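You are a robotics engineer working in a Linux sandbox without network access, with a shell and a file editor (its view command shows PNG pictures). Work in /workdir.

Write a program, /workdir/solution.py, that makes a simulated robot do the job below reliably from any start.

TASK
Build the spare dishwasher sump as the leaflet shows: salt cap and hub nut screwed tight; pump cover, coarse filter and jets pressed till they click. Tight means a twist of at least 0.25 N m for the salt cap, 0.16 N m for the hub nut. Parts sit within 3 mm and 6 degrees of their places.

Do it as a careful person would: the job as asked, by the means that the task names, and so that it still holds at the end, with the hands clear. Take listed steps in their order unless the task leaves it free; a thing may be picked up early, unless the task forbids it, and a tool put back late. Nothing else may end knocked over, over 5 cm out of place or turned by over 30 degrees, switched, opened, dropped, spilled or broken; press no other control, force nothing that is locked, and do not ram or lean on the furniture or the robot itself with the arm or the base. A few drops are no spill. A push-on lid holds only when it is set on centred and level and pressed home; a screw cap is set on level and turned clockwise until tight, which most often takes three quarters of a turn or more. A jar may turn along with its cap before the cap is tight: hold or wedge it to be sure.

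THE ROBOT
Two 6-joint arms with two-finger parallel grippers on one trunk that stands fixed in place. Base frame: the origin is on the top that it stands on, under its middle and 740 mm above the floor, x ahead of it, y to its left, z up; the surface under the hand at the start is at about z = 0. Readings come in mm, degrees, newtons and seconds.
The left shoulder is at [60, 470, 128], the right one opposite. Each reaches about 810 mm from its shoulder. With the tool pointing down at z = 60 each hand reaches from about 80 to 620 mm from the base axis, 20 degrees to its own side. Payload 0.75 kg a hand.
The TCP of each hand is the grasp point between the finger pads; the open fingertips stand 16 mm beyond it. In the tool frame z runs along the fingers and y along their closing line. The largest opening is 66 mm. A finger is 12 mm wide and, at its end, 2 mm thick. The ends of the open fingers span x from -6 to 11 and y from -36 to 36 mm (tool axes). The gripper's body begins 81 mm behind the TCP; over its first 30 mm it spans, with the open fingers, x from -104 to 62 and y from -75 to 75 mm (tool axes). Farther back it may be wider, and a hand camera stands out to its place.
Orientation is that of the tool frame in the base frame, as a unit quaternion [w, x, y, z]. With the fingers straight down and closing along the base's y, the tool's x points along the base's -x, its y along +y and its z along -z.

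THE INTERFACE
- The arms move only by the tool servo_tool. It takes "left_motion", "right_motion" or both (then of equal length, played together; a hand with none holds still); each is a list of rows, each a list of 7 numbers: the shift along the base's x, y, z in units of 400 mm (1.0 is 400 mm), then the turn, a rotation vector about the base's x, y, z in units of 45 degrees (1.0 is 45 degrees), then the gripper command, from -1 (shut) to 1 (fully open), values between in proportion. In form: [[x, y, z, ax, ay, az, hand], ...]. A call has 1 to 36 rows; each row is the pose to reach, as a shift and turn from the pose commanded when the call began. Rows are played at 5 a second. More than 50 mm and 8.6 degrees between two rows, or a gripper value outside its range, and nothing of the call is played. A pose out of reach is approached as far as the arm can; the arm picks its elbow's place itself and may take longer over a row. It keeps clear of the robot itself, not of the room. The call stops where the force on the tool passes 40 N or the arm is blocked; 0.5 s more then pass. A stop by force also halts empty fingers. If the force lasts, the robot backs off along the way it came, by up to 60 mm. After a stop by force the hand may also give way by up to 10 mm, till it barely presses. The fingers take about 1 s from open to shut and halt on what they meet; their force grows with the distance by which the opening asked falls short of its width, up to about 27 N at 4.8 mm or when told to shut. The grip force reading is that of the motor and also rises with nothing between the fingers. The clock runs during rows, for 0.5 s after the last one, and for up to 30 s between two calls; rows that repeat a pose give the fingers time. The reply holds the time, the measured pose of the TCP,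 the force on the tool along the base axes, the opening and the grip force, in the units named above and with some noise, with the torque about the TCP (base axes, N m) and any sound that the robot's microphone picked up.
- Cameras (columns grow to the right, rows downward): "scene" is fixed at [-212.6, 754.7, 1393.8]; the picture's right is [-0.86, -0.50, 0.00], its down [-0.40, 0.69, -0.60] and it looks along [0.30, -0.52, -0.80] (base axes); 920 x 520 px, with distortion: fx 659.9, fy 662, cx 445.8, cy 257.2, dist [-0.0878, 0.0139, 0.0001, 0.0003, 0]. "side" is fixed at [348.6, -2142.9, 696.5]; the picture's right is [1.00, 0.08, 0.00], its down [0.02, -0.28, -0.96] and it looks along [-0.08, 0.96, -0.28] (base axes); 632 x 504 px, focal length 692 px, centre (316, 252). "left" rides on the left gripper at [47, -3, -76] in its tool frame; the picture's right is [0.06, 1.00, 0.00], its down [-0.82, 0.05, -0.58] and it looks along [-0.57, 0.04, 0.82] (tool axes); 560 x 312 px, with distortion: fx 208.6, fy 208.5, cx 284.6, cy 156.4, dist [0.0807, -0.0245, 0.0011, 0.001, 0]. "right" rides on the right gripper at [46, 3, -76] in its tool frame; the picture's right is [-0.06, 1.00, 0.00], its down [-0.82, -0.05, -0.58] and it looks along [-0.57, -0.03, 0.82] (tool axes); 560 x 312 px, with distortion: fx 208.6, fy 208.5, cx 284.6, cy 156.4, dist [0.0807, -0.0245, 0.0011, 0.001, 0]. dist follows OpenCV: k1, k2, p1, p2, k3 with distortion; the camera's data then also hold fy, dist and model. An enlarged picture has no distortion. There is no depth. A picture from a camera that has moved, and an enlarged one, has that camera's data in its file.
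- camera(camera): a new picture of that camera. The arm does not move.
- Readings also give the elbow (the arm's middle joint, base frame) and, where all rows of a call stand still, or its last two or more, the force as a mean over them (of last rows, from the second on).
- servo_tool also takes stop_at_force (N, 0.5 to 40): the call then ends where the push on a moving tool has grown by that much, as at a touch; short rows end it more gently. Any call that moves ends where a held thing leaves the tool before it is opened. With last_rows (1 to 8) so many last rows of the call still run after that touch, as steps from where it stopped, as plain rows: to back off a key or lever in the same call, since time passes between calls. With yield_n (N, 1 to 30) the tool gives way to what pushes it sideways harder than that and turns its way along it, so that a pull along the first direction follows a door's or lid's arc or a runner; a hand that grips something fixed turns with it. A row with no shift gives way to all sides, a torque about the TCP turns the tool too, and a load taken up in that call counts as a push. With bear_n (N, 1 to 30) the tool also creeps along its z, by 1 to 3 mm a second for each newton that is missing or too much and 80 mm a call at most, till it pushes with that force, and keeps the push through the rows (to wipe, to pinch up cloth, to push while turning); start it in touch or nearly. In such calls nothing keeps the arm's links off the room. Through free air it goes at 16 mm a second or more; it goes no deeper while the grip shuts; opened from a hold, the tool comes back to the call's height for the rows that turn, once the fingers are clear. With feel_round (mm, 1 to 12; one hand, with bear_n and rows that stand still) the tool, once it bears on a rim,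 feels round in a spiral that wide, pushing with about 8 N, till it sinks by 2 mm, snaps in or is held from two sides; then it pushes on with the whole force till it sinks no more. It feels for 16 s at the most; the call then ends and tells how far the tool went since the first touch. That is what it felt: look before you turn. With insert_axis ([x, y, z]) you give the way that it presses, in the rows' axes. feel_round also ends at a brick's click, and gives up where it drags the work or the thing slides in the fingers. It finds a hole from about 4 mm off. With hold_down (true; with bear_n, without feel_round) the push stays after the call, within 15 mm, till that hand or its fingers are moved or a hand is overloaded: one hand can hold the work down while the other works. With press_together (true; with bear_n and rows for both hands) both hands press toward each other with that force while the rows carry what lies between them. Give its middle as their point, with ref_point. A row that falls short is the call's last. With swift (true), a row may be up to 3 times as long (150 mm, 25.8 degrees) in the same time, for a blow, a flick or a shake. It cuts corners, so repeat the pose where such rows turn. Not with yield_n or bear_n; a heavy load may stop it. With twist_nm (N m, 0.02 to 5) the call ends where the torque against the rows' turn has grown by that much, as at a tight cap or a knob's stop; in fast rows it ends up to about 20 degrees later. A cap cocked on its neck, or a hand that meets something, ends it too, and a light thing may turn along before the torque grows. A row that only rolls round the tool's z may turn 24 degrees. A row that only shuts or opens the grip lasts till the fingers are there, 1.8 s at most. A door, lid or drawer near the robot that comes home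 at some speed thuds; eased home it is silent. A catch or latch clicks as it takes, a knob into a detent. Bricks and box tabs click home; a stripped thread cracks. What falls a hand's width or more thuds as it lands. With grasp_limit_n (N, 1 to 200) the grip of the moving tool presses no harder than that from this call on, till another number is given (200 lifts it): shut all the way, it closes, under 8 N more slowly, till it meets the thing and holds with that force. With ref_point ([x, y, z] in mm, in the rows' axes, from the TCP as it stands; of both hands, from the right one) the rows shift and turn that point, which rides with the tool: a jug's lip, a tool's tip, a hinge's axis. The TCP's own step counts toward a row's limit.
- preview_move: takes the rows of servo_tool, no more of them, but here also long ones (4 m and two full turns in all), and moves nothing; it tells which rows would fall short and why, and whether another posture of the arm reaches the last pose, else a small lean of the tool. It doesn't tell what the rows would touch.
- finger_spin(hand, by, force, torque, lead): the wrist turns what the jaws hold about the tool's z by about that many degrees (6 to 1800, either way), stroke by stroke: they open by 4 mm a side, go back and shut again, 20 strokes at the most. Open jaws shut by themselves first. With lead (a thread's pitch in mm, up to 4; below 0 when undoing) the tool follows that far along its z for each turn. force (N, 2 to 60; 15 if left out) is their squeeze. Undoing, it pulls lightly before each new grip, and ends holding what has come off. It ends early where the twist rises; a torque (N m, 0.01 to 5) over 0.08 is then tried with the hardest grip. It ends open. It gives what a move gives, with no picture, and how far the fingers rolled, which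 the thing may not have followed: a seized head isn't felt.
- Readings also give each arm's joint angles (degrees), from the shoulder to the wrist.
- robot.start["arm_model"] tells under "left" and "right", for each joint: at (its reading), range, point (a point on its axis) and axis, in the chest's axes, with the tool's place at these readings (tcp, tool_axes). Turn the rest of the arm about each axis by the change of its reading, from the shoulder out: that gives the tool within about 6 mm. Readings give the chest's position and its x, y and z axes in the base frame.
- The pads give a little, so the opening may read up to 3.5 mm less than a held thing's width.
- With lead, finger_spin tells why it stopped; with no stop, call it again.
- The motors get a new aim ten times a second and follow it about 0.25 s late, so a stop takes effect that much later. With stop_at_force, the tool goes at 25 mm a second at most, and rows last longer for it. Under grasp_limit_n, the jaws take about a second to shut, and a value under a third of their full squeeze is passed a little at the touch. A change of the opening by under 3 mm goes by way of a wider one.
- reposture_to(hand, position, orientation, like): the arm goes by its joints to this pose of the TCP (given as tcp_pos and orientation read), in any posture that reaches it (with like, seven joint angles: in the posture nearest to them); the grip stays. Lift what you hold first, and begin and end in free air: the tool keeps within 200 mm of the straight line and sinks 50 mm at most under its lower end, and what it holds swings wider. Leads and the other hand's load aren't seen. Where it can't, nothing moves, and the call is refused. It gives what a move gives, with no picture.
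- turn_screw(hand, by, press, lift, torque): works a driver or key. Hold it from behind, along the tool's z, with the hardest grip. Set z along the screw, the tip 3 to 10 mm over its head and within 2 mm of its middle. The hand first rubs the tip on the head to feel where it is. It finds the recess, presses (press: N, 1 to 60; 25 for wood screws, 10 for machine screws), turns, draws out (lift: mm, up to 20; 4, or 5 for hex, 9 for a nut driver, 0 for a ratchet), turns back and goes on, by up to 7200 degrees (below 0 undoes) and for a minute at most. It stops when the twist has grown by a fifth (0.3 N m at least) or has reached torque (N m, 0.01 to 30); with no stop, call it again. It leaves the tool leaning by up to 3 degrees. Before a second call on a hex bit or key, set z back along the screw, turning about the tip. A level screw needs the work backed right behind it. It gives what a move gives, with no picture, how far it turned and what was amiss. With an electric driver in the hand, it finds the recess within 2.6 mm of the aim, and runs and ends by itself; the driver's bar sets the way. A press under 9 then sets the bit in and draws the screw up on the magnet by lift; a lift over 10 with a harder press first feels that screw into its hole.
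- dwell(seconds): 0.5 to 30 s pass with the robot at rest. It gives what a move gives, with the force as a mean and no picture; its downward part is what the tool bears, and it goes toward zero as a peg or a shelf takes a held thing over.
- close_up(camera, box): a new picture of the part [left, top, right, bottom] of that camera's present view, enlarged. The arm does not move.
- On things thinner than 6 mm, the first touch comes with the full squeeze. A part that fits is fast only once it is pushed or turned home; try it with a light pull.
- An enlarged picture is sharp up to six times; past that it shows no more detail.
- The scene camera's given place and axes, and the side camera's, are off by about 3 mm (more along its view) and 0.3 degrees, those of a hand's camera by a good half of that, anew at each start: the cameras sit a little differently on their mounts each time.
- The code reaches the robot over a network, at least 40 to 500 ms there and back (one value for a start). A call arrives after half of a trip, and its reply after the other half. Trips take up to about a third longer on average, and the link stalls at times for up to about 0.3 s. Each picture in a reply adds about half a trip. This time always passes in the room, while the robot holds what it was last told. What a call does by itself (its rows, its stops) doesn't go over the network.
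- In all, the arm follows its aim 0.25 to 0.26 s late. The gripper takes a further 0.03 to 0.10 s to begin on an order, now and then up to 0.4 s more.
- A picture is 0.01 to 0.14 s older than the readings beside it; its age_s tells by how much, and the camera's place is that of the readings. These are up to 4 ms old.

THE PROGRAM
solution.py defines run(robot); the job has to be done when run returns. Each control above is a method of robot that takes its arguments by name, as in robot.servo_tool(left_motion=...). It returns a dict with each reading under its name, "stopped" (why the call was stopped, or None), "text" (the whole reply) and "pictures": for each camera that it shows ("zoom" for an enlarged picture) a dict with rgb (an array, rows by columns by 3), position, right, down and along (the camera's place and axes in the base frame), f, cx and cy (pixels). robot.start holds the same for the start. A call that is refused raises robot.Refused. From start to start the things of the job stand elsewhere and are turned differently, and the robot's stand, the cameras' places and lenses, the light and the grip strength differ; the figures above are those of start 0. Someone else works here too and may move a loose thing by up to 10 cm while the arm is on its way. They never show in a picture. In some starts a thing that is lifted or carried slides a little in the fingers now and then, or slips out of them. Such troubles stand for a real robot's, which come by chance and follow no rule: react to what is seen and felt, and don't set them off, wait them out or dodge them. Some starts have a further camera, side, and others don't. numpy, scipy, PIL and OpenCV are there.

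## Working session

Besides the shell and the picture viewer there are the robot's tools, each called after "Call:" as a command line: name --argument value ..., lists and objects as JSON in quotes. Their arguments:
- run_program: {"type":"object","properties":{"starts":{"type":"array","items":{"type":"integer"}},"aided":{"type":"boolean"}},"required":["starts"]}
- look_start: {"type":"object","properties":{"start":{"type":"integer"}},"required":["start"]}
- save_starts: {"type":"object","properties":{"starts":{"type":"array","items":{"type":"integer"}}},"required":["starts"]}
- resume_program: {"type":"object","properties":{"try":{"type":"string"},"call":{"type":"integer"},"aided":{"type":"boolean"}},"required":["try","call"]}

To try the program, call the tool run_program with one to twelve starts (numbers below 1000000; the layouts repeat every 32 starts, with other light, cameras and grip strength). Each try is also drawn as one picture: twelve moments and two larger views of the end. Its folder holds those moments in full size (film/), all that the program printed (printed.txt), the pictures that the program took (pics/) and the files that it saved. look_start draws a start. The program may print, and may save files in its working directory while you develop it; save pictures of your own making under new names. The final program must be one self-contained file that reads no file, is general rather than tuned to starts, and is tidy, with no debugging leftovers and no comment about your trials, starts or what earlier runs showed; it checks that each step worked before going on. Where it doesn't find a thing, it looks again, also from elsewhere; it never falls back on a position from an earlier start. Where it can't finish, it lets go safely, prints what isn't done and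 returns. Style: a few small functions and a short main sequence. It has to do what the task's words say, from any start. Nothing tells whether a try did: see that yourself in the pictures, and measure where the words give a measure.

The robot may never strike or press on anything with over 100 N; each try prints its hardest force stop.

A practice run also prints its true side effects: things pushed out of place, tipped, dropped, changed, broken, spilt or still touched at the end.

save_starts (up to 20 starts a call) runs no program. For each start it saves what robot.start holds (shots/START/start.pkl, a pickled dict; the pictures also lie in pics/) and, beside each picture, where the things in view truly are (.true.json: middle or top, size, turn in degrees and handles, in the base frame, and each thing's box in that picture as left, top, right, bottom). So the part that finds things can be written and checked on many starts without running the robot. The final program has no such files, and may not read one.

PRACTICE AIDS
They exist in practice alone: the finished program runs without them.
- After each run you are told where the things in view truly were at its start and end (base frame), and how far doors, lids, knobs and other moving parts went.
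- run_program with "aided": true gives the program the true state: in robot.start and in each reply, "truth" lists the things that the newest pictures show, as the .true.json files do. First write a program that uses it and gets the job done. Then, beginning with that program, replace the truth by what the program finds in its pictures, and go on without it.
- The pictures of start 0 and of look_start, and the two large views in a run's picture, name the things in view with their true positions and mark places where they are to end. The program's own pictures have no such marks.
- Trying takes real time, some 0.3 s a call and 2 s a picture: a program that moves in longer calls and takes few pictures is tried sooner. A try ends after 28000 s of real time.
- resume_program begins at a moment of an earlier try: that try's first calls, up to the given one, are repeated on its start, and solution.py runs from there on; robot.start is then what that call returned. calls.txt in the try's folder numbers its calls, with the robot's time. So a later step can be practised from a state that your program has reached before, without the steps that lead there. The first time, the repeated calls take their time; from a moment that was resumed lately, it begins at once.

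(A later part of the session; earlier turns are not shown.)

View /workdir/tmp/a.png

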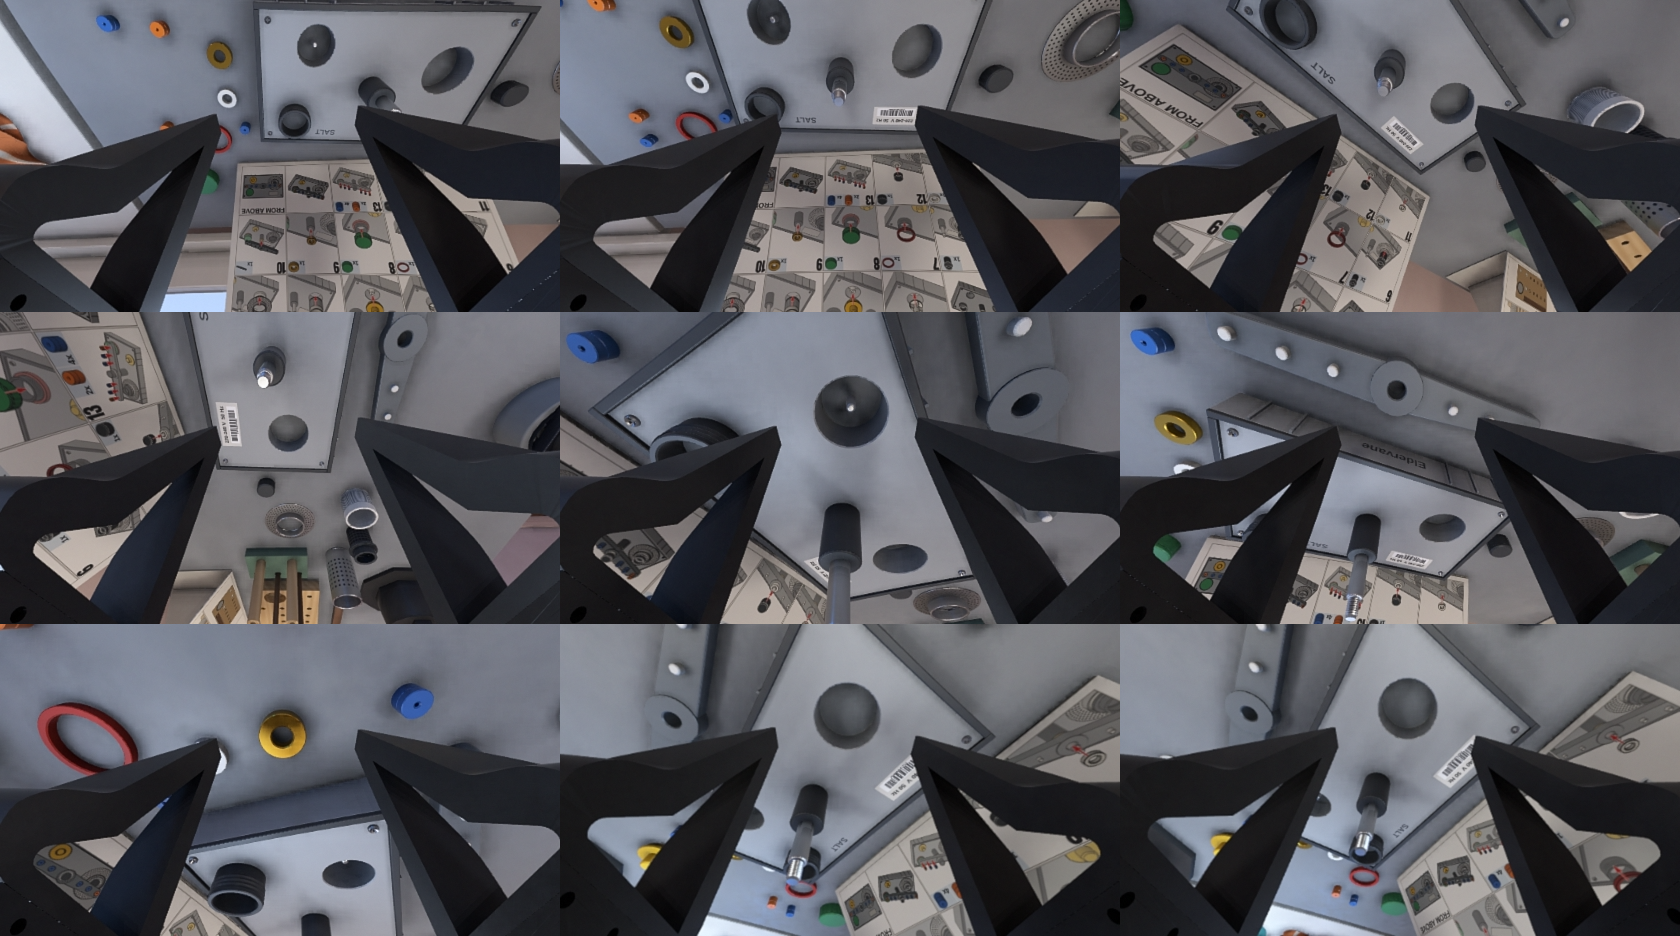

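```bash
mkdir -p /workdir/dev; cd /workdir; cat > dev/geo.py <<'E'
import numpy as np, cv2, pickle
from scipy.spatial.transform import Rotation as Rot
from scipy.ndimage import map_coordinates, gaussian_filter
from scipy.optimize import least_squares
class Cam:
    def __init__(s,p):
        s.pos=np.array(p['position'],float); R=np.array([p['right'],p['down'],p['along']],float).T
        u,_,vt=np.linalg.svd(R); s.R=u@vt
        s.f=np.array([p['f'],p.get('fy',p['f'])]); s.c=np.array([p['cx'],p['cy']]); s.d=np.array(p.get('dist',[0]*5),float); s.rgb=p['rgb']
        s.im=cv2.GaussianBlur(p['rgb'].astype(np.float32),(0,0),0.7)
    def proj(s,X,pos=None,R=None):
        q=(np.asarray(X,float)-(s.pos if pos is None else pos))@(s.R if R is None else R)
        z=np.maximum(q[...,2],1e-3); x,y=q[...,0]/z,q[...,1]/z; r=np.minimum(x*x+y*y,3); k=1+s.d[0]*r+s.d[1]*r*r
        return np.stack([x*k+2*s.d[2]*x*y+s.d[3]*(r+2*x*x),y*k+s.d[2]*(r+2*y*y)+2*s.d[3]*x*y],-1)*s.f+s.c-OFF
    def ray(s,uv):
        n=cv2.undistortPoints(np.array((np.array(uv,float)+OFF-s.c)/s.f).reshape(-1,1,2),np.eye(3),s.d).reshape(-1,2)
        return (np.c_[n,np.ones(len(n))]@s.R.T).reshape(np.shape(uv)[:-1]+(3,))
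    def at(s,uv,z):
        d=s.ray(uv); return s.pos+d*((z-s.pos[2])/d[...,2])[...,None]
OFF=0.5
def Rz(a): return Rot.from_euler('z',a,degrees=True).as_matrix()
def ortho(cam,c,yaw,z,w,h,k):
    u,v=np.meshgrid((np.arange(int(w*k))-w*k/2)/k,(np.arange(int(h*k))-h*k/2)/k)
    X=np.stack([-v,-u,0*u+z],-1)@Rz(yaw).T+[c[0],c[1],0]
    p=cam.proj(X).astype(np.float32)
    return cv2.remap(cam.rgb,p[...,0],p[...,1],cv2.INTER_CUBIC)
E
cat > tmp/g1.py <<'E'
import sys; sys.path.insert(0,'dev')
from geo import *
T,o=pickle.load(open('runs/006_start12/geo.pkl','rb'))
c=np.array(T[0]['centre']);R=Rz(T[0]['yaw']+90)
T2,o2=pickle.load(open('runs/006_start24/geo.pkl','rb'))
c2=np.array(T2[0]['centre']);R2=Rz(T2[0]['yaw']+90)
def tri(i,uv,j,uv2):
    A=np.zeros((3,3));b=np.zeros(3)
    for cam,p,cc,RR in((Cam(o[i]),uv,c,R),(Cam(o2[j]),uv2,c2,R2)):
        d=cam.ray(np.array(p,float))@RR; d/=np.linalg.norm(d); P=(cam.pos-[cc[0],cc[1],0])@RR
        M=np.eye(3)-np.outer(d,d);A+=M;b+=M@P
    return np.linalg.solve(A,b).round(1)
print('screw',tri(1,(254,349),1,(567,352)),tri(1,(514,12),1,(258,291)),tri(2,(748,201),1,(421,28)))
print('pump',tri(1,(608,160),1,(347,243)),'pin',tri(1,(609,173),1,(345,266)))
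print('filter',tri(2,(541,250),1,(495,89)))
print('neck',tri(1,(386,328),1,(531,262)))
print('spindle top',tri(1,(712,314),1,(499,7)),'boss',tri(1,(713,363),1,(493,106)))
print('corner',tri(1,(190,357),1,(587,377)))
E
python3 tmp/g1.py
```

```text
screw [  64.6 -119.1   33.9] [ -76.7 -119.3   34.3] [-78.2 143.8  32.6]
pump [-52.7 -63.6  32.3] pin [-53.  -63.7  19.8]
filter [-27.3  98.2  31.7]
neck [ 38.3 -83.6  53.2]
spindle top [ -6.3  11.5 124.2] boss [-6.6 11.4 72.7]
corner [  77.9 -134.5   33.4]
```

```bash
cd /workdir; cat > dev/ba.py <<'E'
import sys; sys.path.insert(0,'dev')
from geo import *
G0=dict(zd=40,a=85,b=145,ai=80,bi=140,zr=42,px=-46,py=-75,pr=22,fx=-21,fy=87,fr=28,nx=45,ny=-95,nr=23,nri=18,nz=61,br=15,bz=80,sr=7,sz=118,tr=4.5,pinz=28,pinr=2,lx0=41,lx1=71,ly0=60,ly1=120)
def line(A,B,s,n):
    A,B=np.array(A,float),np.array(B,float); t=np.linspace(.04,.96,n)[:,None]
    return A+(B-A)*t,np.tile((B-A)/np.linalg.norm(B-A),(n,1)),np.full(n,s)
def circ(x,y,z,r,s,n=40):
    t=np.arange(n)*2*np.pi/n
    return np.c_[x+r*np.cos(t),y+r*np.sin(t),np.full(n,z)],np.c_[-np.sin(t),np.cos(t),0*t],np.full(n,s)
def rect(x0,x1,y0,y1,z,s,n):
    c=[(x1,y0,z),(x1,y1,z),(x0,y1,z),(x0,y0,z)]
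    return [line(c[i],c[(i+1)%4],s,n) for i in range(4)]
def sil(x,y,z0,z1,r,eye,s,n=8):
    d=np.array([x,y])-eye[:2]; D=np.linalg.norm(d); a=np.arctan2(d[1],d[0]); b=np.arccos(-min(r/D,1))
    p=[np.array([x+r*np.cos(a+k*b),y+r*np.sin(a+k*b)]) for k in(1,-1)]
    return [line([*p[0],z1],[*p[0],z0],s,n),line([*p[1],z0],[*p[1],z1],s,n)]
def hidden(P,eye,cyls):
    h=np.zeros(len(P),bool); d=eye-P
    for x,y,z0,z1,r in cyls:
        t0=np.clip((z0-P[:,2])/d[:,2],0,1); t1=np.clip((z1-P[:,2])/d[:,2],0,1)
        o=P[:,:2]-[x,y]; t=np.clip(-(o*d[:,:2]).sum(1)/(d[:,:2]**2).sum(1),t0,t1)
        h|=(t1>t0+1e-4)&(np.linalg.norm(o+t[:,None]*d[:,:2],axis=1)<r-.2)
    return h
def base(g,eye):
    g=type('G',(),g)
    # sign +1: darker on the left of the direction of travel (inside of a ccw loop)
    E=rect(-g.a,g.a,-g.b,g.b,g.zr,1,30)
    far=[eye[0]<g.ai,eye[1]<g.bi,eye[0]>-g.ai,eye[1]>-g.bi]
    lo,hi=rect(-g.ai,g.ai,-g.bi,g.bi,g.zd,-1,30),rect(-g.ai,g.ai,-g.bi,g.bi,g.zr,-1,30)
    E=[e for e,f in zip(E,far) if f]+[l if f else h for l,h,f in zip(lo,hi,far)]
    E+=[circ(g.px,g.py,g.zd,g.pr,1),circ(g.fx,g.fy,g.zd,g.fr,1)]
    for x,y,z0,z1,r in((g.nx,g.ny,g.zd,g.nz,g.nr),(0,0,g.zd,g.bz,g.br)):
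        E+=sil(x,y,z0,z1,r,eye,1)
        for z,k in((z0,1),(z1,-1)):
            P,T,S=circ(x,y,z,r,1); m=k*((eye[:2]-P[:,:2])*(P[:,:2]-[x,y])).sum(1)>0
            E.append((P,T,S*m))
    E+=rect(g.lx0,g.lx1,g.ly0,g.ly1,g.zd,-1,10)
    P,T,S=[np.concatenate(a) for a in zip(*E)]
    return P,T,S,[(g.nx,g.ny,g.zd,g.nz,g.nr),(0,0,g.zd,g.bz,g.br),(0,0,g.bz,132,g.sr+1.5)]
def gray(cam): return np.log(cam.im.mean(2)+8)
def normals(cam,P,T,pos,R):
    uv=cam.proj(P,pos,R); t=cam.proj(P+T*.1,pos,R)-uv; t/=np.linalg.norm(t,axis=1)[:,None]+1e-12
    return uv,np.c_[-t[:,1],t[:,0]]
def search(im,uv,n,S,reach,mask=None):
    k=np.arange(-reach-1,reach+1.01,.5); q=uv[:,None]+n[:,None]*k[None,:,None]
    pr=map_coordinates(im,[q[...,1],q[...,0]],order=1,mode='nearest')
    g=(pr[:,2:]-pr[:,:-2])*S[:,None]; k=k[1:-1]
    gw=g*np.exp(-.5*(k/reach)**2)
    i=np.clip(gw.argmax(1),1,len(k)-2); j=np.arange(len(i)); a,b,c=g[j,i-1],g[j,i],g[j,i+1]
    off=k[i]+.5*np.clip(.5*(a-c)/(a-2*b+c-1e-9),-1,1)
    H,W=im.shape; ok=(b>.015)&(b>=a)&(b>=c)&(uv[:,0]>3)&(uv[:,0]<W-4)&(uv[:,1]>3)&(uv[:,1]<H-4)
    if mask is not None: ok&=~mask[np.clip(uv[:,1],0,H-1).astype(int),np.clip(uv[:,0],0,W-1).astype(int)]
    return uv+n*off[:,None],ok
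def pose(v,x): return v['pos']+x[:3],Rot.from_rotvec(x[3:],degrees=True).as_matrix()@v['R']
def coarse(v,g,rng):
    cam=v['cam'];P,T,S,cy=base(g,v['pos']); m=(S!=0)&~hidden(P,v['pos'],cy);P,T,S=P[m],T[m],S[m]
    im=cv2.GaussianBlur(v['im'],(0,0),v['blur']); gy,gx=np.gradient(im); n=np.hypot(gx,gy)+.02/v['blur']; gx/=n;gy/=n
    if v['mask'] is not None: gx[v['mask']]=0;gy[v['mask']]=0
    def sc(x):
        uv,n=normals(cam,P,T,*pose(v,x)); return (S*(map_coordinates(gx,uv.T[::-1],order=0)*n[:,0]+map_coordinates(gy,uv.T[::-1],order=0)*n[:,1])).sum()
    r=np.random.default_rng(0); X=r.normal(size=(500,6))*rng
    for it in range(5):
        s=np.array([sc(x) for x in X]); B=X[np.argsort(-s)[:15]]; X=np.r_[B,B[r.integers(0,15,200)]+r.normal(size=(200,6))*rng*.35*.7**it]
    v['pos'],v['R']=pose(v,B[0])
def match(v,g,reach):
    P,T,S,cy=base(g,v['pos']); uv,n=normals(v['cam'],P,T,v['pos'],v['R'])
    q,ok=search(v['im'],uv,n,S,reach,v['mask']); ok&=(S!=0)&~hidden(P,v['pos'],cy)&(((P-v['pos'])@v['R'])[:,2]>20)
    v.update(q=q,n=n,ok=ok,eye=v['pos'].copy())
def resid(v,P,x): return ((v['cam'].proj(P[v['ok']],*pose(v,x))-v['q'][v['ok']])*v['n'][v['ok']]).sum(1)
def refine(v,g,reaches):
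    for reach in reaches:
        match(v,g,reach); P=base(g,v['eye'])[0]
        r=least_squares(lambda x:np.r_[resid(v,P,x),(pose(v,x)[0]-v['pos0'])/v['sp']],np.zeros(6),loss='cauchy',f_scale=reach/5)
        v['pos'],v['R']=pose(v,r.x); v['rms']=np.median(abs(r.fun))
def draw(v,g,k=1):
    im=cv2.resize(v['cam'].rgb[...,::-1],None,fx=k,fy=k,interpolation=cv2.INTER_CUBIC); P=base(g,v['eye'])[0]; uv=(v['cam'].proj(P,v['pos'],v['R'])+.5)*k
    for p,o in zip(uv,v['ok']): cv2.circle(im,tuple(np.clip(p*16,-1e5,1e5).astype(int).tolist()),16,(0,255,0) if o else (0,0,255),-1,cv2.LINE_AA,4)
    return im
import json
def truth(s): 
    T=json.load(open(f'shots/{s%32}/pics/000_scene.true.json'))['things']; Rb=Rz(T[0]['yaw']+90); return np.array(T[0]['centre'])*[1,1,0]+Rb@[1,0,0],Rb
def view(p,c,Rb,mask=None):
    cam=Cam(p); v=dict(cam=cam,im=gray(cam),pos=(cam.pos-c)@Rb,R=Rb.T@cam.R,mask=mask,blur=2.,sp=10); v['pos0']=v['pos'].copy(); v['R0']=v['R'].copy(); return v
def fmask(pics):
    a=np.percentile([p['rgb'].mean(2) for p in pics],90,axis=0); m=(a<75).astype(np.uint8); m[:95]=0
    return cv2.dilate(cv2.morphologyEx(m,cv2.MORPH_CLOSE,np.ones((9,9))),np.ones((7,7)))>0
E
cat > tmp/g2.py <<'E'
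import sys; sys.path.insert(0,'dev')
from ba import *
V=[];g=dict(G0)
for s in (24,12,11,30,19):
    T,o=pickle.load(open(f'runs/006_start{s}/geo.pkl','rb')); c,Rb=truth(s)
    for i in (0,1,2):
        v=view(o[i],c,Rb); v['blur']=3.;v['sp']=2; coarse(v,g,np.array([0,0,0,.3,.3,.3])); refine(v,g,(8,5,3)); V.append(v); print(s,i,v['ok'].sum(),v['rms'])
for s in (12,1):
    S,L=pickle.load(open(f'runs/008_start{s}/log.pkl','rb')); c,Rb=truth(s)
    for side in('right','left'):
        m=fmask([l['r']['pictures'][side] for l in L if l['side']==side])
        for i,l in enumerate(L):
            if l['side']!=side: continue
            v=view(l['r']['pictures'][side],c,Rb,m); coarse(v,g,np.array([4,4,4,3,3,3])); refine(v,g,(6,4,3,2)); v['l']=l;v['s']=s;v['i']=i;V.append(v)
            print(s,i,v['ok'].sum(),round(v['rms'],2),(v['pos']-v['pos0']).round(1),Rot.from_matrix(v['R']@v['R0'].T).as_rotvec(degrees=True).round(1))
pickle.dump(V,open('tmp/V.pkl','wb'))
a=[draw(V[i],g) for i in (16,17,24,25,28,30,33,41,42)]
cv2.imwrite('tmp/a.png',np.vstack([np.hstack(a[i*3:i*3+3]) for i in range(3)]))
E
time python3 tmp/g2.py
```

```text
24 0 338 0.4434007831583481
24 1 275 0.3019393417278139
24 2 260 0.3699202611472058
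12 0 333 0.41311291160573904
12 1 209 0.5214073389360918
12 2 140 0.2541079437809248
11 0 339 0.36794785034054645
11 1 283 0.5164466963258147
11 2 275 0.42056935719554733
30 0 303 0.33930734520560457
30 1 191 0.23848278716056112
30 2 123 0.12176268350351661
19 0 341 0.3838953193611542
19 1 200 0.23427002704824695
19 2 148 0.2099126499288147
12 0 72 0.14 [-4.3 14.9 39.3] [-7.4 -1.5  0.7]
12 1 260 0.34 [-5.3  0.2 -0.8] [ 0.3 -2.3  0.9]
12 2 244 0.36 [-7.3  2.5 -0.1] [ 0.4 -2.5  0.7]
12 3 211 0.25 [-7.4  2.2 -0.2] [ 0.5 -2.5  0.7]
12 4 227 0.33 [-7.   2.2  0. ] [ 0.5 -2.4  0.8]
12 5 218 0.33 [-6.4  1.8  0.1] [ 0.5 -2.4  0.7]
12 6 228 0.29 [-6.8  1.9  0.3] [ 0.5 -2.3  0.8]
12 7 241 0.35 [-8.   2.5 -0.3] [ 0.5 -2.5  0.6]
12 8 228 0.34 [-7.2  2.7  0.1] [ 0.5 -2.4  0.6]
12 9 216 0.3 [-4.3  3.   1.6] [ 0.2 -2.1  0.7]
12 10 188 0.34 [-3.2  3.4  1.6] [ 0.4 -2.2  0.7]
12 11 257 0.38 [-2.1  5.5  3.9] [-0.4 -2.3  1. ]
12 12 224 0.28 [-3.6  1.1 -0. ] [ 0.4 -2.3  1.3]
12 13 191 0.45 [-2.7  0.9  0.5] [ 0.7 -1.7  1.5]
12 14 223 0.28 [-3.6  1.2 -0.3] [ 0.5 -2.4  1.3]
12 15 190 0.31 [-7.   1.3 -1.3] [ 1.1 -2.1  1.4]
12 16 235 0.22 [-4.   0.2 -0. ] [ 0.8 -2.2  1.3]
12 17 234 0.36 [-1.8 -0.6  1.5] [-0.4 -2.3  1.5]
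12 18 132 0.32 [-0.1 -1.4  3.2] [-0.6 -1.8  1.8]
12 19 166 0.34 [ 1.7 -3.6 -2.3] [ 0.7 -2.4  1.9]
12 20 300 0.23 [ 0.6 -3.2  3.4] [-1.3 -2.1  1.1]
12 21 221 0.34 [-2.6  0.4  1.8] [ 0.7 -1.3  1.2]
12 22 165 0.3 [-1.7 -3.3 -1.2] [-0.3 -1.7  0.4]
12 23 64 0.4 [ 1.  -4.6 47.5] [1.9 6.3 2.6]
12 24 246 0.16 [-3.6  2.8  3.5] [-0.9  1.4 -0.9]
12 25 259 0.22 [-1.2  4.4  2.1] [-0.7  1.4 -1.6]
12 26 181 0.29 [0.4 4.9 1.7] [-0.9  1.5 -1.3]
12 27 212 0.27 [0.3 5.2 1.5] [-1.   1.4 -1.5]
12 28 173 0.28 [-0.5  4.4  3.1] [-0.8  1.6 -1.6]
12 29 197 0.28 [-2.8  3.1  1.9] [-0.4  1.6 -0.7]
12 30 250 0.3 [0.3 4.9 2.2] [-1.4  1.4 -0.9]
12 31 181 0.28 [-1.6  6.8 20.1] [-0.7  2.7 -0.5]
1 0 103 0.3 [ 6.7 -8.2  8.9] [0.4 3.5 1.5]
1 1 216 0.32 [ 3.  -4.4  7.6] [-1.4  2.4  1.3]
1 2 256 0.32 [ 1.5 -8.4  4.8] [-1.   1.6  1.6]
1 3 220 0.28 [ 1.8 -8.4  4.3] [-1.   1.6  1.4]
1 4 253 0.36 [ 0.9 -8.5  4.4] [-1.1  1.5  1.7]
1 5 238 0.36 [ 3.5 -7.7  5.3] [-1.1  2.   1.5]
1 6 243 0.3 [ 1.4 -8.1  4.7] [-1.1  1.6  1.6]
1 7 236 0.27 [ 1.5 -7.9  4.7] [-1.2  1.5  1.6]
1 8 246 0.33 [ 1.  -7.9  4.2] [-1.1  1.5  1.5]
1 9 249 0.38 [ 5.6 -7.6  5.3] [-1.1  1.9  1.6]
1 10 176 0.28 [ 7.6 -4.8  5.4] [-1.3  2.   1.5]
1 11 253 0.34 [ 7.3 -4.4  5.6] [-1.1  2.3  1.4]
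1 12 233 0.29 [ 6.2 -6.7  5.2] [-1.1  2.3  1.1]
1 13 196 0.26 [ 6.3 -6.5  4.4] [-1.   2.2  1. ]
1 14 227 0.24 [ 6.3 -7.3  4.6] [-0.9  2.2  1.1]
1 15 184 0.22 [ 5.3 -8.   2.6] [-1.6  1.4  1.2]
1 16 217 0.25 [ 6.2 -6.8  1.6] [-1.1  1.7  1.3]
1 17 171 0.28 [ 5.  -6.8  8.5] [-0.8  3.   0.9]
1 18 103 0.19 [ 5.3 -6.6  7. ] [-0.7  3.1  0.9]
1 19 209 0.31 [ 6.7 -5.1  5.5] [-0.1  2.7  1.2]
1 20 292 0.17 [ 3.1 -4.2  4.6] [0.4 2.4 1.2]
1 21 160 0.34 [ -1.  -13.7   1.7] [0.  1.3 1.7]
1 22 115 0.2 [ 2.8 -8.8  4.9] [0.5 2.7 1.5]
1 23 82 0.2 [ 1.3  6.8 16.8] [-0.5  2.6 -5.7]
1 24 250 0.21 [3.2 6.9 0.9] [-0.9  2.8 -5.2]
1 25 222 0.18 [5.4 8.4 1.2] [-0.3  2.7 -6. ]
1 26 216 0.26 [5.9 8.8 0.8] [-0.5  2.8 -5.4]
1 27 224 0.26 [6.6 9.1 0.9] [-0.6  3.  -5.7]
1 28 164 0.21 [-0.1 10.5  1.2] [-0.5  2.4 -5.7]
1 29 219 0.32 [2.5 8.7 3.1] [ 0.1  3.2 -4.5]
1 30 242 0.19 [ 7.7  6.3 -0. ] [-1.4  3.  -4.9]
1 31 242 0.21 [3.2 4.4 0.2] [-2.   2.3 -5.5]
real	0m20.813s
user	0m19.356s
sys	0m1.532s
```

View /workdir/tmp/a.png

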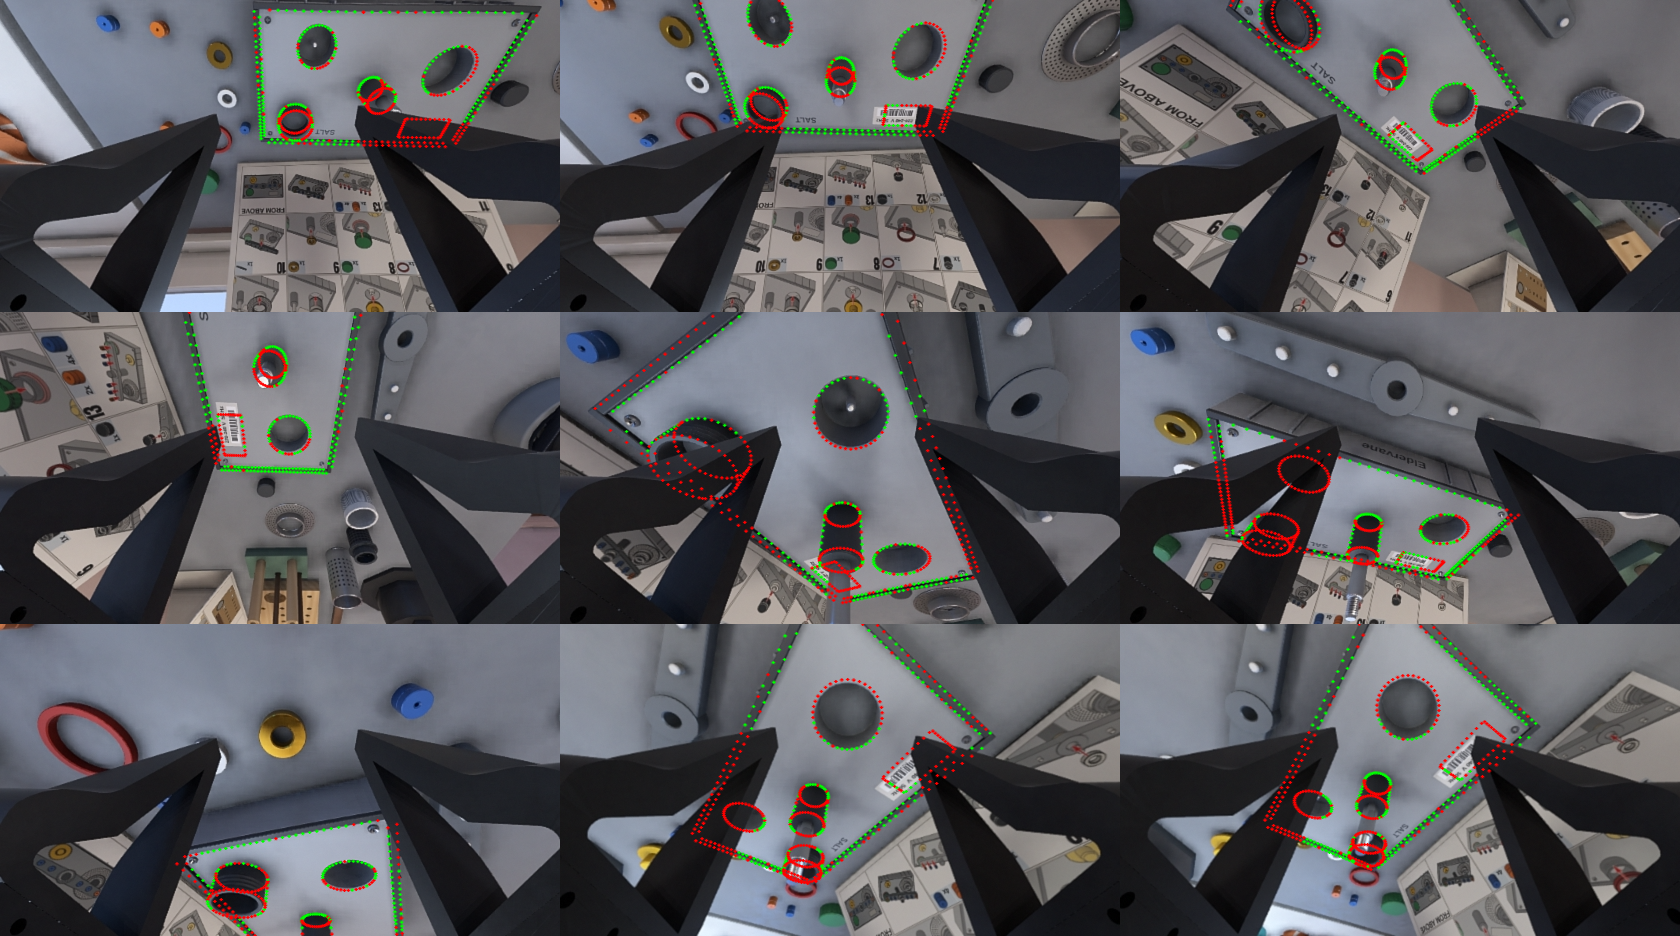

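```bash
cd /workdir; cat > tmp/g3.py <<'E'
import sys; sys.path.insert(0,'dev')
from ba import *
V=pickle.load(open('tmp/V.pkl','rb')); g=dict(G0); g.update(fy=85,fx=-20,fr=27,ly0=50,ly1=110)
V=[v for v in V if v['ok'].sum()>110 and v.get('i') not in (0,23)]
keys=[k for k in g if k not in('zd','b','sr','sz','tr','pinz','pinr','nri')]
for it,reach in enumerate((7,5,4,3,2,2,2)):
    H=np.eye(len(keys))*1e-3;b=np.zeros(len(keys))
    for v in V:
        refine(v,g,(reach,)); P=base(g,v['eye'])[0]; r=resid(v,P,np.zeros(6)); w=1/np.sqrt(1+(r/(reach/5))**2)
        Jg=np.array([(resid(v,base({**g,k:g[k]+.01},v['eye'])[0],np.zeros(6))-r)/.01 for k in keys]).T*w[:,None]
        Jg[abs(Jg)>50]=0
        Jx=np.array([(resid(v,P,np.eye(6)[k]*.01)-r)/.01 for k in range(6)]).T*w[:,None]
        A=Jx.T@Jx+np.diag([1/v['sp']**2]*3+[0]*3); M=Jg.T@Jx@np.linalg.inv(A)
        H+=Jg.T@Jg-M@Jx.T@Jg; b+=Jg.T@(r*w)
    d=-np.linalg.solve(H,b)
    for k,x in zip(keys,d): g[k]+=x*1.2
    print({k:round(float(g[k]),2) for k in keys},np.mean([v['rms'] for v in V]))
for v in V: refine(v,g,(3,2,1.5))
pickle.dump((g,V),open('tmp/V2.pkl','wb'))
cv2.imwrite('tmp/a.png',np.hstack([draw(V[i],g) for i in (1,4)]))
E
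time python3 tmp/g3.py | tail -3
```

```text
{'a': 85.09, 'ai': 79.07, 'bi': 138.95, 'zr': 41.74, 'px': -46.13, 'py': -74.86, 'pr': 21.16, 'fx': -20.2, 'fy': 84.73, 'fr': 26.46, 'nx': 44.08, 'ny': -95.23, 'nr': 21.73, 'nz': 60.69, 'br': 14.59, 'bz': 81.0, 'lx0': 43.98, 'lx1': 70.15, 'ly0': 44.83, 'ly1': 105.01} 0.15981556771057007
{'a': 85.08, 'ai': 79.06, 'bi': 138.95, 'zr': 41.75, 'px': -46.14, 'py': -74.88, 'pr': 21.16, 'fx': -20.22, 'fy': 84.71, 'fr': 26.45, 'nx': 44.09, 'ny': -95.21, 'nr': 21.7, 'nz': 60.85, 'br': 14.59, 'bz': 80.98, 'lx0': 43.98, 'lx1': 70.15, 'ly0': 44.84, 'ly1': 105.01} 0.15341410238901235
{'a': 85.07, 'ai': 79.06, 'bi': 138.95, 'zr': 41.76, 'px': -46.15, 'py': -74.89, 'pr': 21.17, 'fx': -20.24, 'fy': 84.69, 'fr': 26.46, 'nx': 44.09, 'ny': -95.18, 'nr': 21.67, 'nz': 60.97, 'br': 14.6, 'bz': 80.96, 'lx0': 43.97, 'lx1': 70.15, 'ly0': 44.84, 'ly1': 105.01} 0.15029029485868728
real	0m14.254s
user	0m13.471s
sys	0m0.953s
```

View /workdir/tmp/a.png

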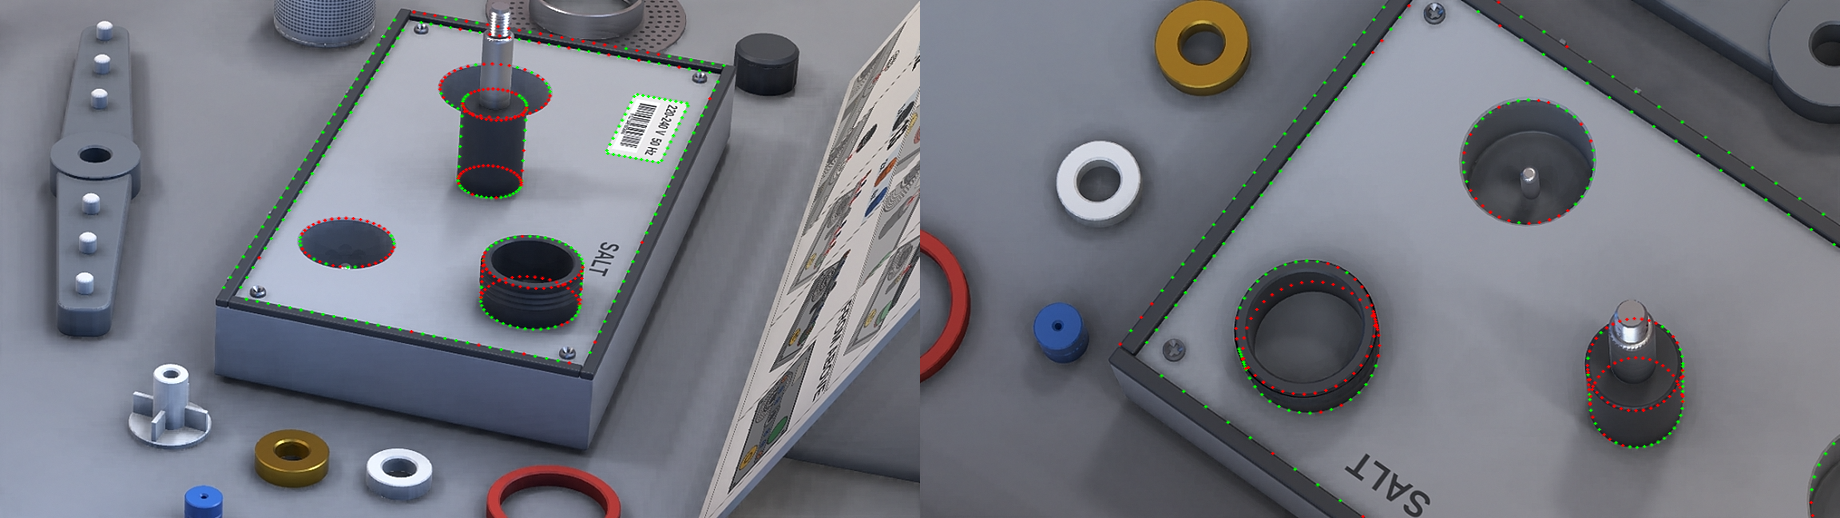

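```bash
cd /workdir; sed -i 's/def gray(cam): return np.log(cam.im.mean(2)+8)/def gray(cam): return cam.im.mean(2)\/100/' dev/ba.py
sed -i "s/^V=\[v for v in V if/for v in V: v['im']=gray(v['cam'])\nV=[v for v in V if/; s/fr=27,ly0=50,ly1=110/fr=27,ly0=45,ly1=105,lx0=44,lx1=70,ai=79,bi=139,nx=44,nr=22,pr=21.5/; s/(7,5,4,3,2,2,2)/(4,3,3,2,2,2,2,2,2,2)/" tmp/g3.py; python3 tmp/g3.py | tail -2
cat > tmp/k1.py <<'E'
import sys; sys.path.insert(0,'dev')
from ba import *
g,V=pickle.load(open('tmp/V2.pkl','rb'))
def R_of(q): return Rot.from_quat([q[1],q[2],q[3],q[0]]).as_matrix()
def fk(M,q):
    R=np.eye(3);t=np.zeros(3);ax=[];pt=[]
    for a,p,d in zip(M['axis'],M['point'],np.array(q)-M['at']):
        a=np.array(a);p=np.array(p); ax.append(R@a);pt.append(R@p+t+[0,0,128])
        if not a.any(): continue
        Q=Rot.from_rotvec(a/np.linalg.norm(a)*d,degrees=True).as_matrix(); t=t+R@(p-Q@p); R=R@Q
    return R@M['tcp']+t+[0,0,128],R@np.array(M['tool_axes']).T,np.array(ax),np.array(pt)
np.set_printoptions(suppress=True,linewidth=200,precision=2)
for s in (12,1):
  S,L=pickle.load(open(f'runs/008_start{s}/log.pkl','rb')); c,Rb=truth(s)
  for side in('right','left'):
    W=[v for v in V if v.get('s')==s and v['l']['side']==side and v['ok'].sum()>150]; M=S['arm_model'][side]
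    def model(x,v):
        r=v['l']['r']; p,R,ax,pt=fk(M,r[side+'_joint angles']); Rt=R_of(r[side+'_orientation'])
        pos,Rc=v['cam'].pos+Rt@x[7:10],Rt@Rot.from_rotvec(x[10:13],degrees=True).as_matrix()@Rt.T@v['cam'].R
        for j in range(6,-1,-1):
            Q=Rot.from_rotvec(ax[j]*x[j],degrees=True).as_matrix(); pos=pt[j]+Q@(pos-pt[j]); Rc=Q@Rc
        B=Rb@Rz(x[15]); return (pos-c-[x[13],x[14],x[16]])@B,B.T@Rc
    def res(x,v):
        pos,Rc=model(x,v); T=np.array([0,0,0]); tc=np.array([0,0,130.])
        return np.r_[(v['pos']+v['R']@tc)-(pos+Rc@tc),Rot.from_matrix(v['R']@Rc.T).as_rotvec(degrees=True)*3]
    sig=np.array([3]*7+[2]*3+[.2]*3+[.5,.5,.3,2])
    r=least_squares(lambda x:np.r_[np.concatenate([res(x,v) for v in W]),.4*x/sig],np.zeros(17),loss='soft_l1',f_scale=.5)
    print(s,side,r.x)
    for v in W:
        rr=v['l']['r'];p,R,_,_=fk(M,rr[side+'_joint angles'])
        print(v['i'],v['ok'].sum(),v['l']['cp'],res(r.x,v)/[1,1,1,3,3,3],p-rr[side+'_tcp_pos']) if s==12 or side=='right' else 0
E
python3 tmp/k1.py
```

```text
{'a': 85.01, 'ai': 78.92, 'bi': 138.85, 'zr': 42.05, 'px': -46.12, 'py': -74.92, 'pr': 21.51, 'fx': -20.25, 'fy': 84.82, 'fr': 26.77, 'nx': 44.01, 'ny': -95.03, 'nr': 21.73, 'nz': 61.23, 'br': 14.78, 'bz': 81.08, 'lx0': 43.98, 'lx1': 70.07, 'ly0': 44.91, 'ly1': 104.91} 0.12464970188798956
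{'a': 85.01, 'ai': 78.92, 'bi': 138.85, 'zr': 42.05, 'px': -46.12, 'py': -74.92, 'pr': 21.51, 'fx': -20.25, 'fy': 84.82, 'fr': 26.77, 'nx': 44.01, 'ny': -95.03, 'nr': 21.73, 'nz': 61.23, 'br': 14.78, 'bz': 81.08, 'lx0': 43.98, 'lx1': 70.07, 'ly0': 44.91, 'ly1': 104.91} 0.12376789061436819
12 right [ 1.18  0.11  0.   -0.19 -1.68 -1.53 -0.15  0.41 -0.95 -0.27  0.01  0.11  0.01  2.    2.88  0.48 -0.21]
1 283 [ 300. -200.  240.] [-0.33 -0.11 -0.69  0.06 -0.09  0.06] [-0.25 -0.05  0.16]
2 261 [330. -90. 230.] [ 0.05 -0.07  0.12 -0.02  0.01  0.04] [ 0.23  0.18 -0.24]
3 249 [330. -90. 200.] [-0.28 -0.25 -0.07  0.01 -0.03  0.03] [-0.01 -0.06  0.3 ]
4 257 [330. -90. 230.] [-0.01 -0.21  0.09  0.03 -0.02  0.01] [ 0.02  0.07 -0.28]
5 270 [350. -90. 230.] [-0.12 -0.27 -0.04 -0.   -0.06 -0.  ] [-0.25  0.17 -0.1 ]
6 259 [330. -90. 230.] [ 0.09 -0.02  0.11 -0.02  0.    0.03] [ 0.24 -0.14  0.28]
7 266 [330. -70. 230.] [ 0.12 -0.18 -0.08 -0.03  0.02  0.02] [0.03 0.04 0.35]
8 247 [330. -90. 230.] [-0.07  0.12  0.12  0.    0.03  0.03] [-0.19  0.3  -0.14]
9 262 [330. -90. 230.] [ 0.17  0.12 -0.   -0.01 -0.07  0.02] [-0.08 -0.07  0.22]
10 207 [330. -90. 230.] [ 0.18  0.25 -0.24  0.08 -0.05  0.05] [ 0.17  0.01 -0.32]
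11 283 [ 330. -150.  200.] [ 0.05 -0.16 -0.1   0.12 -0.02 -0.01] [-0.43  0.2   0.06]
12 259 [ 300. -170.  120.] [-0.2   0.1   0.05  0.   -0.08 -0.1 ] [ 0.12 -0.43  0.2 ]
13 221 [ 300. -170.   80.] [-0.36  0.34 -0.05 -0.01  0.02 -0.05] [-0.26 -0.12 -0.6 ]
14 270 [ 300. -170.  120.] [-0.05  0.27  0.14  0.01 -0.03 -0.02] [-0.05 -0.05 -0.36]
15 209 [ 200. -100.  120.] [-0.21  0.05  0.05  0.06 -0.02 -0.03] [-0.25  0.14 -0.23]
16 244 [ 180. -250.  140.] [-0.3   0.15  0.13  0.05  0.03 -0.05] [-0.15 -0.07 -0.11]
17 270 [ 300. -300.  100.] [-0.18 -0.04 -0.14  0.05  0.05 -0.02] [ 0.01  0.08 -0.3 ]
19 191 [ 400. -350.  100.] [-0.05 -0.44  0.31 -0.18  0.2   0.01] [0.07 0.23 0.1 ]
20 320 [ 300. -400.  200.] [ 0.35 -0.12  0.23 -0.1  -0.    0.03] [-0.32  0.09  0.01]
21 234 [ 250. -200.  200.] [0.37 0.2  0.17 0.03 0.33 0.02] [ 0.28 -0.12  0.39]
22 185 [ 300. -350.  280.] [ 0.44 -0.24 -0.45 -0.08  0.33 -0.09] [-0.04 -0.21  0.23]
12 left [-0.77  0.16 -0.    0.    2.06  0.35 -1.92  0.63 -1.   -1.18 -0.13 -0.07  0.02  0.31 -0.73 -0.14 -1.68]
24 278 [300. 150. 230.] [-0.45 -0.17  0.08 -0.02 -0.1   0.07] [ 0.26  0.34 -0.34]
25 299 [300.   0. 200.] [-0.23 -0.03 -0.55 -0.07 -0.08 -0.07] [-0.09 -0.2  -0.08]
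26 239 [330.   0. 130.] [ 0.15  0.04 -0.25 -0.02 -0.06  0.02] [ 0.36  0.14 -0.34]
27 254 [330.   0. 160.] [-0.05 -0.17 -0.25 -0.05 -0.12 -0.04] [ 0.15 -0.09  0.02]
28 206 [330.   0. 160.] [ 0.34  0.16  0.04 -0.1   0.12 -0.04] [ 0.06 -0.3   0.67]
29 230 [200. 100. 150.] [-0.11  0.49 -0.16  0.02  0.01 -0.02] [ 0.09 -0.05  0.07]
30 291 [400. 150. 150.] [ 0.08 -0.07  0.69  0.03 -0.02  0.02] [ 0.29  0.26 -0.26]
31 237 [330. 300. 260.] [-0.01  0.18  3.11  0.08  0.21  0.06] [0.11 0.28 0.02]
1 right [-0.88  0.28 -0.   -0.06  0.8   2.13 -1.88 -0.28 -2.74 -2.73 -0.23  0.    0.01 -3.15 -2.14 -0.39 -1.36]
1 231 [ 300. -200.  240.] [-0.03  0.3  -0.15 -0.02 -0.01 -0.  ] [0.18 0.21 0.42]
2 271 [330. -90. 230.] [-0.18  0.06  0.02  0.03 -0.05  0.04] [-0.02  0.01  0.08]
3 252 [330. -90. 200.] [ 0.11  0.23 -0.1  -0.01 -0.02  0.02] [-0.05 -0.11 -0.06]
4 272 [330. -90. 230.] [-0.1  -0.11  0.1   0.   -0.04  0.04] [0.33 0.06 0.3 ]
5 264 [350. -90. 230.] [ 0.1   0.17  0.16 -0.07  0.01 -0.02] [-0.44  0.41  0.07]
6 256 [330. -90. 230.] [-0.14  0.11  0.   -0.02 -0.05  0.02] [-0.37  0.35  0.12]
7 263 [330. -70. 230.] [-0.18  0.23  0.01 -0.01 -0.06  0.02] [-0.11 -0.22 -0.31]
8 265 [330. -90. 230.] [-0.23  0.05 -0.13 -0.03 -0.09  0.03] [-0.11 -0.49  0.11]
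9 282 [330. -90. 230.] [ 0.2  -0.06 -0.03  0.   -0.03  0.01] [-0.12  0.39 -0.16]
10 199 [330. -90. 230.] [ 0.21 -0.08  0.28 -0.01 -0.04  0.02] [ 0.23 -0.08  0.15]
11 285 [ 330. -150.  200.] [-0.07 -0.11 -0.16  0.11 -0.15 -0.01] [0.12 0.28 0.44]
12 251 [ 300. -170.  120.] [ 0.32 -0.   -0.09 -0.07  0.   -0.01] [-0.28 -0.25  0.23]
13 230 [ 300. -170.   80.] [ 0.32 -0.13  0.34 -0.05  0.14 -0.02] [-0.11 -0.17 -0.23]
14 268 [ 300. -170.  120.] [ 0.37  0.16  0.34 -0.09  0.07  0.01] [0.34 0.   0.18]
15 231 [ 200. -100.  120.] [ 0.33 -0.32 -0.63  0.04 -0.02  0.02] [-0.22  0.23 -0.11]
16 237 [ 180. -250.  140.] [-0.52 -0.25  0.29 -0.05  0.07 -0.16] [0.22 0.12 0.63]
17 213 [ 300. -300.  100.] [-0.07  0.04  0.1   0.07  0.21 -0.03] [-0.35  0.19 -0.27]
19 229 [ 400. -350.  100.] [ 0.11  0.07  0.21 -0.02  0.06  0.02] [0.15 0.12 0.2 ]
20 325 [ 300. -400.  200.] [-0.33  0.28 -0.31 -0.02  0.01 -0.06] [ 0.06 -0.04  0.23]
21 170 [ 250. -200.  200.] [ 0.2  -0.28 -0.36  0.11  0.08  0.02] [ 0.04  0.16 -0.01]
1 left [-1.26  0.11  0.   -0.08  3.14  1.09 -5.99  0.86 -0.47  0.42 -0.09 -0.03  0.02  0.16 -0.6   0.46 -0.06]
```

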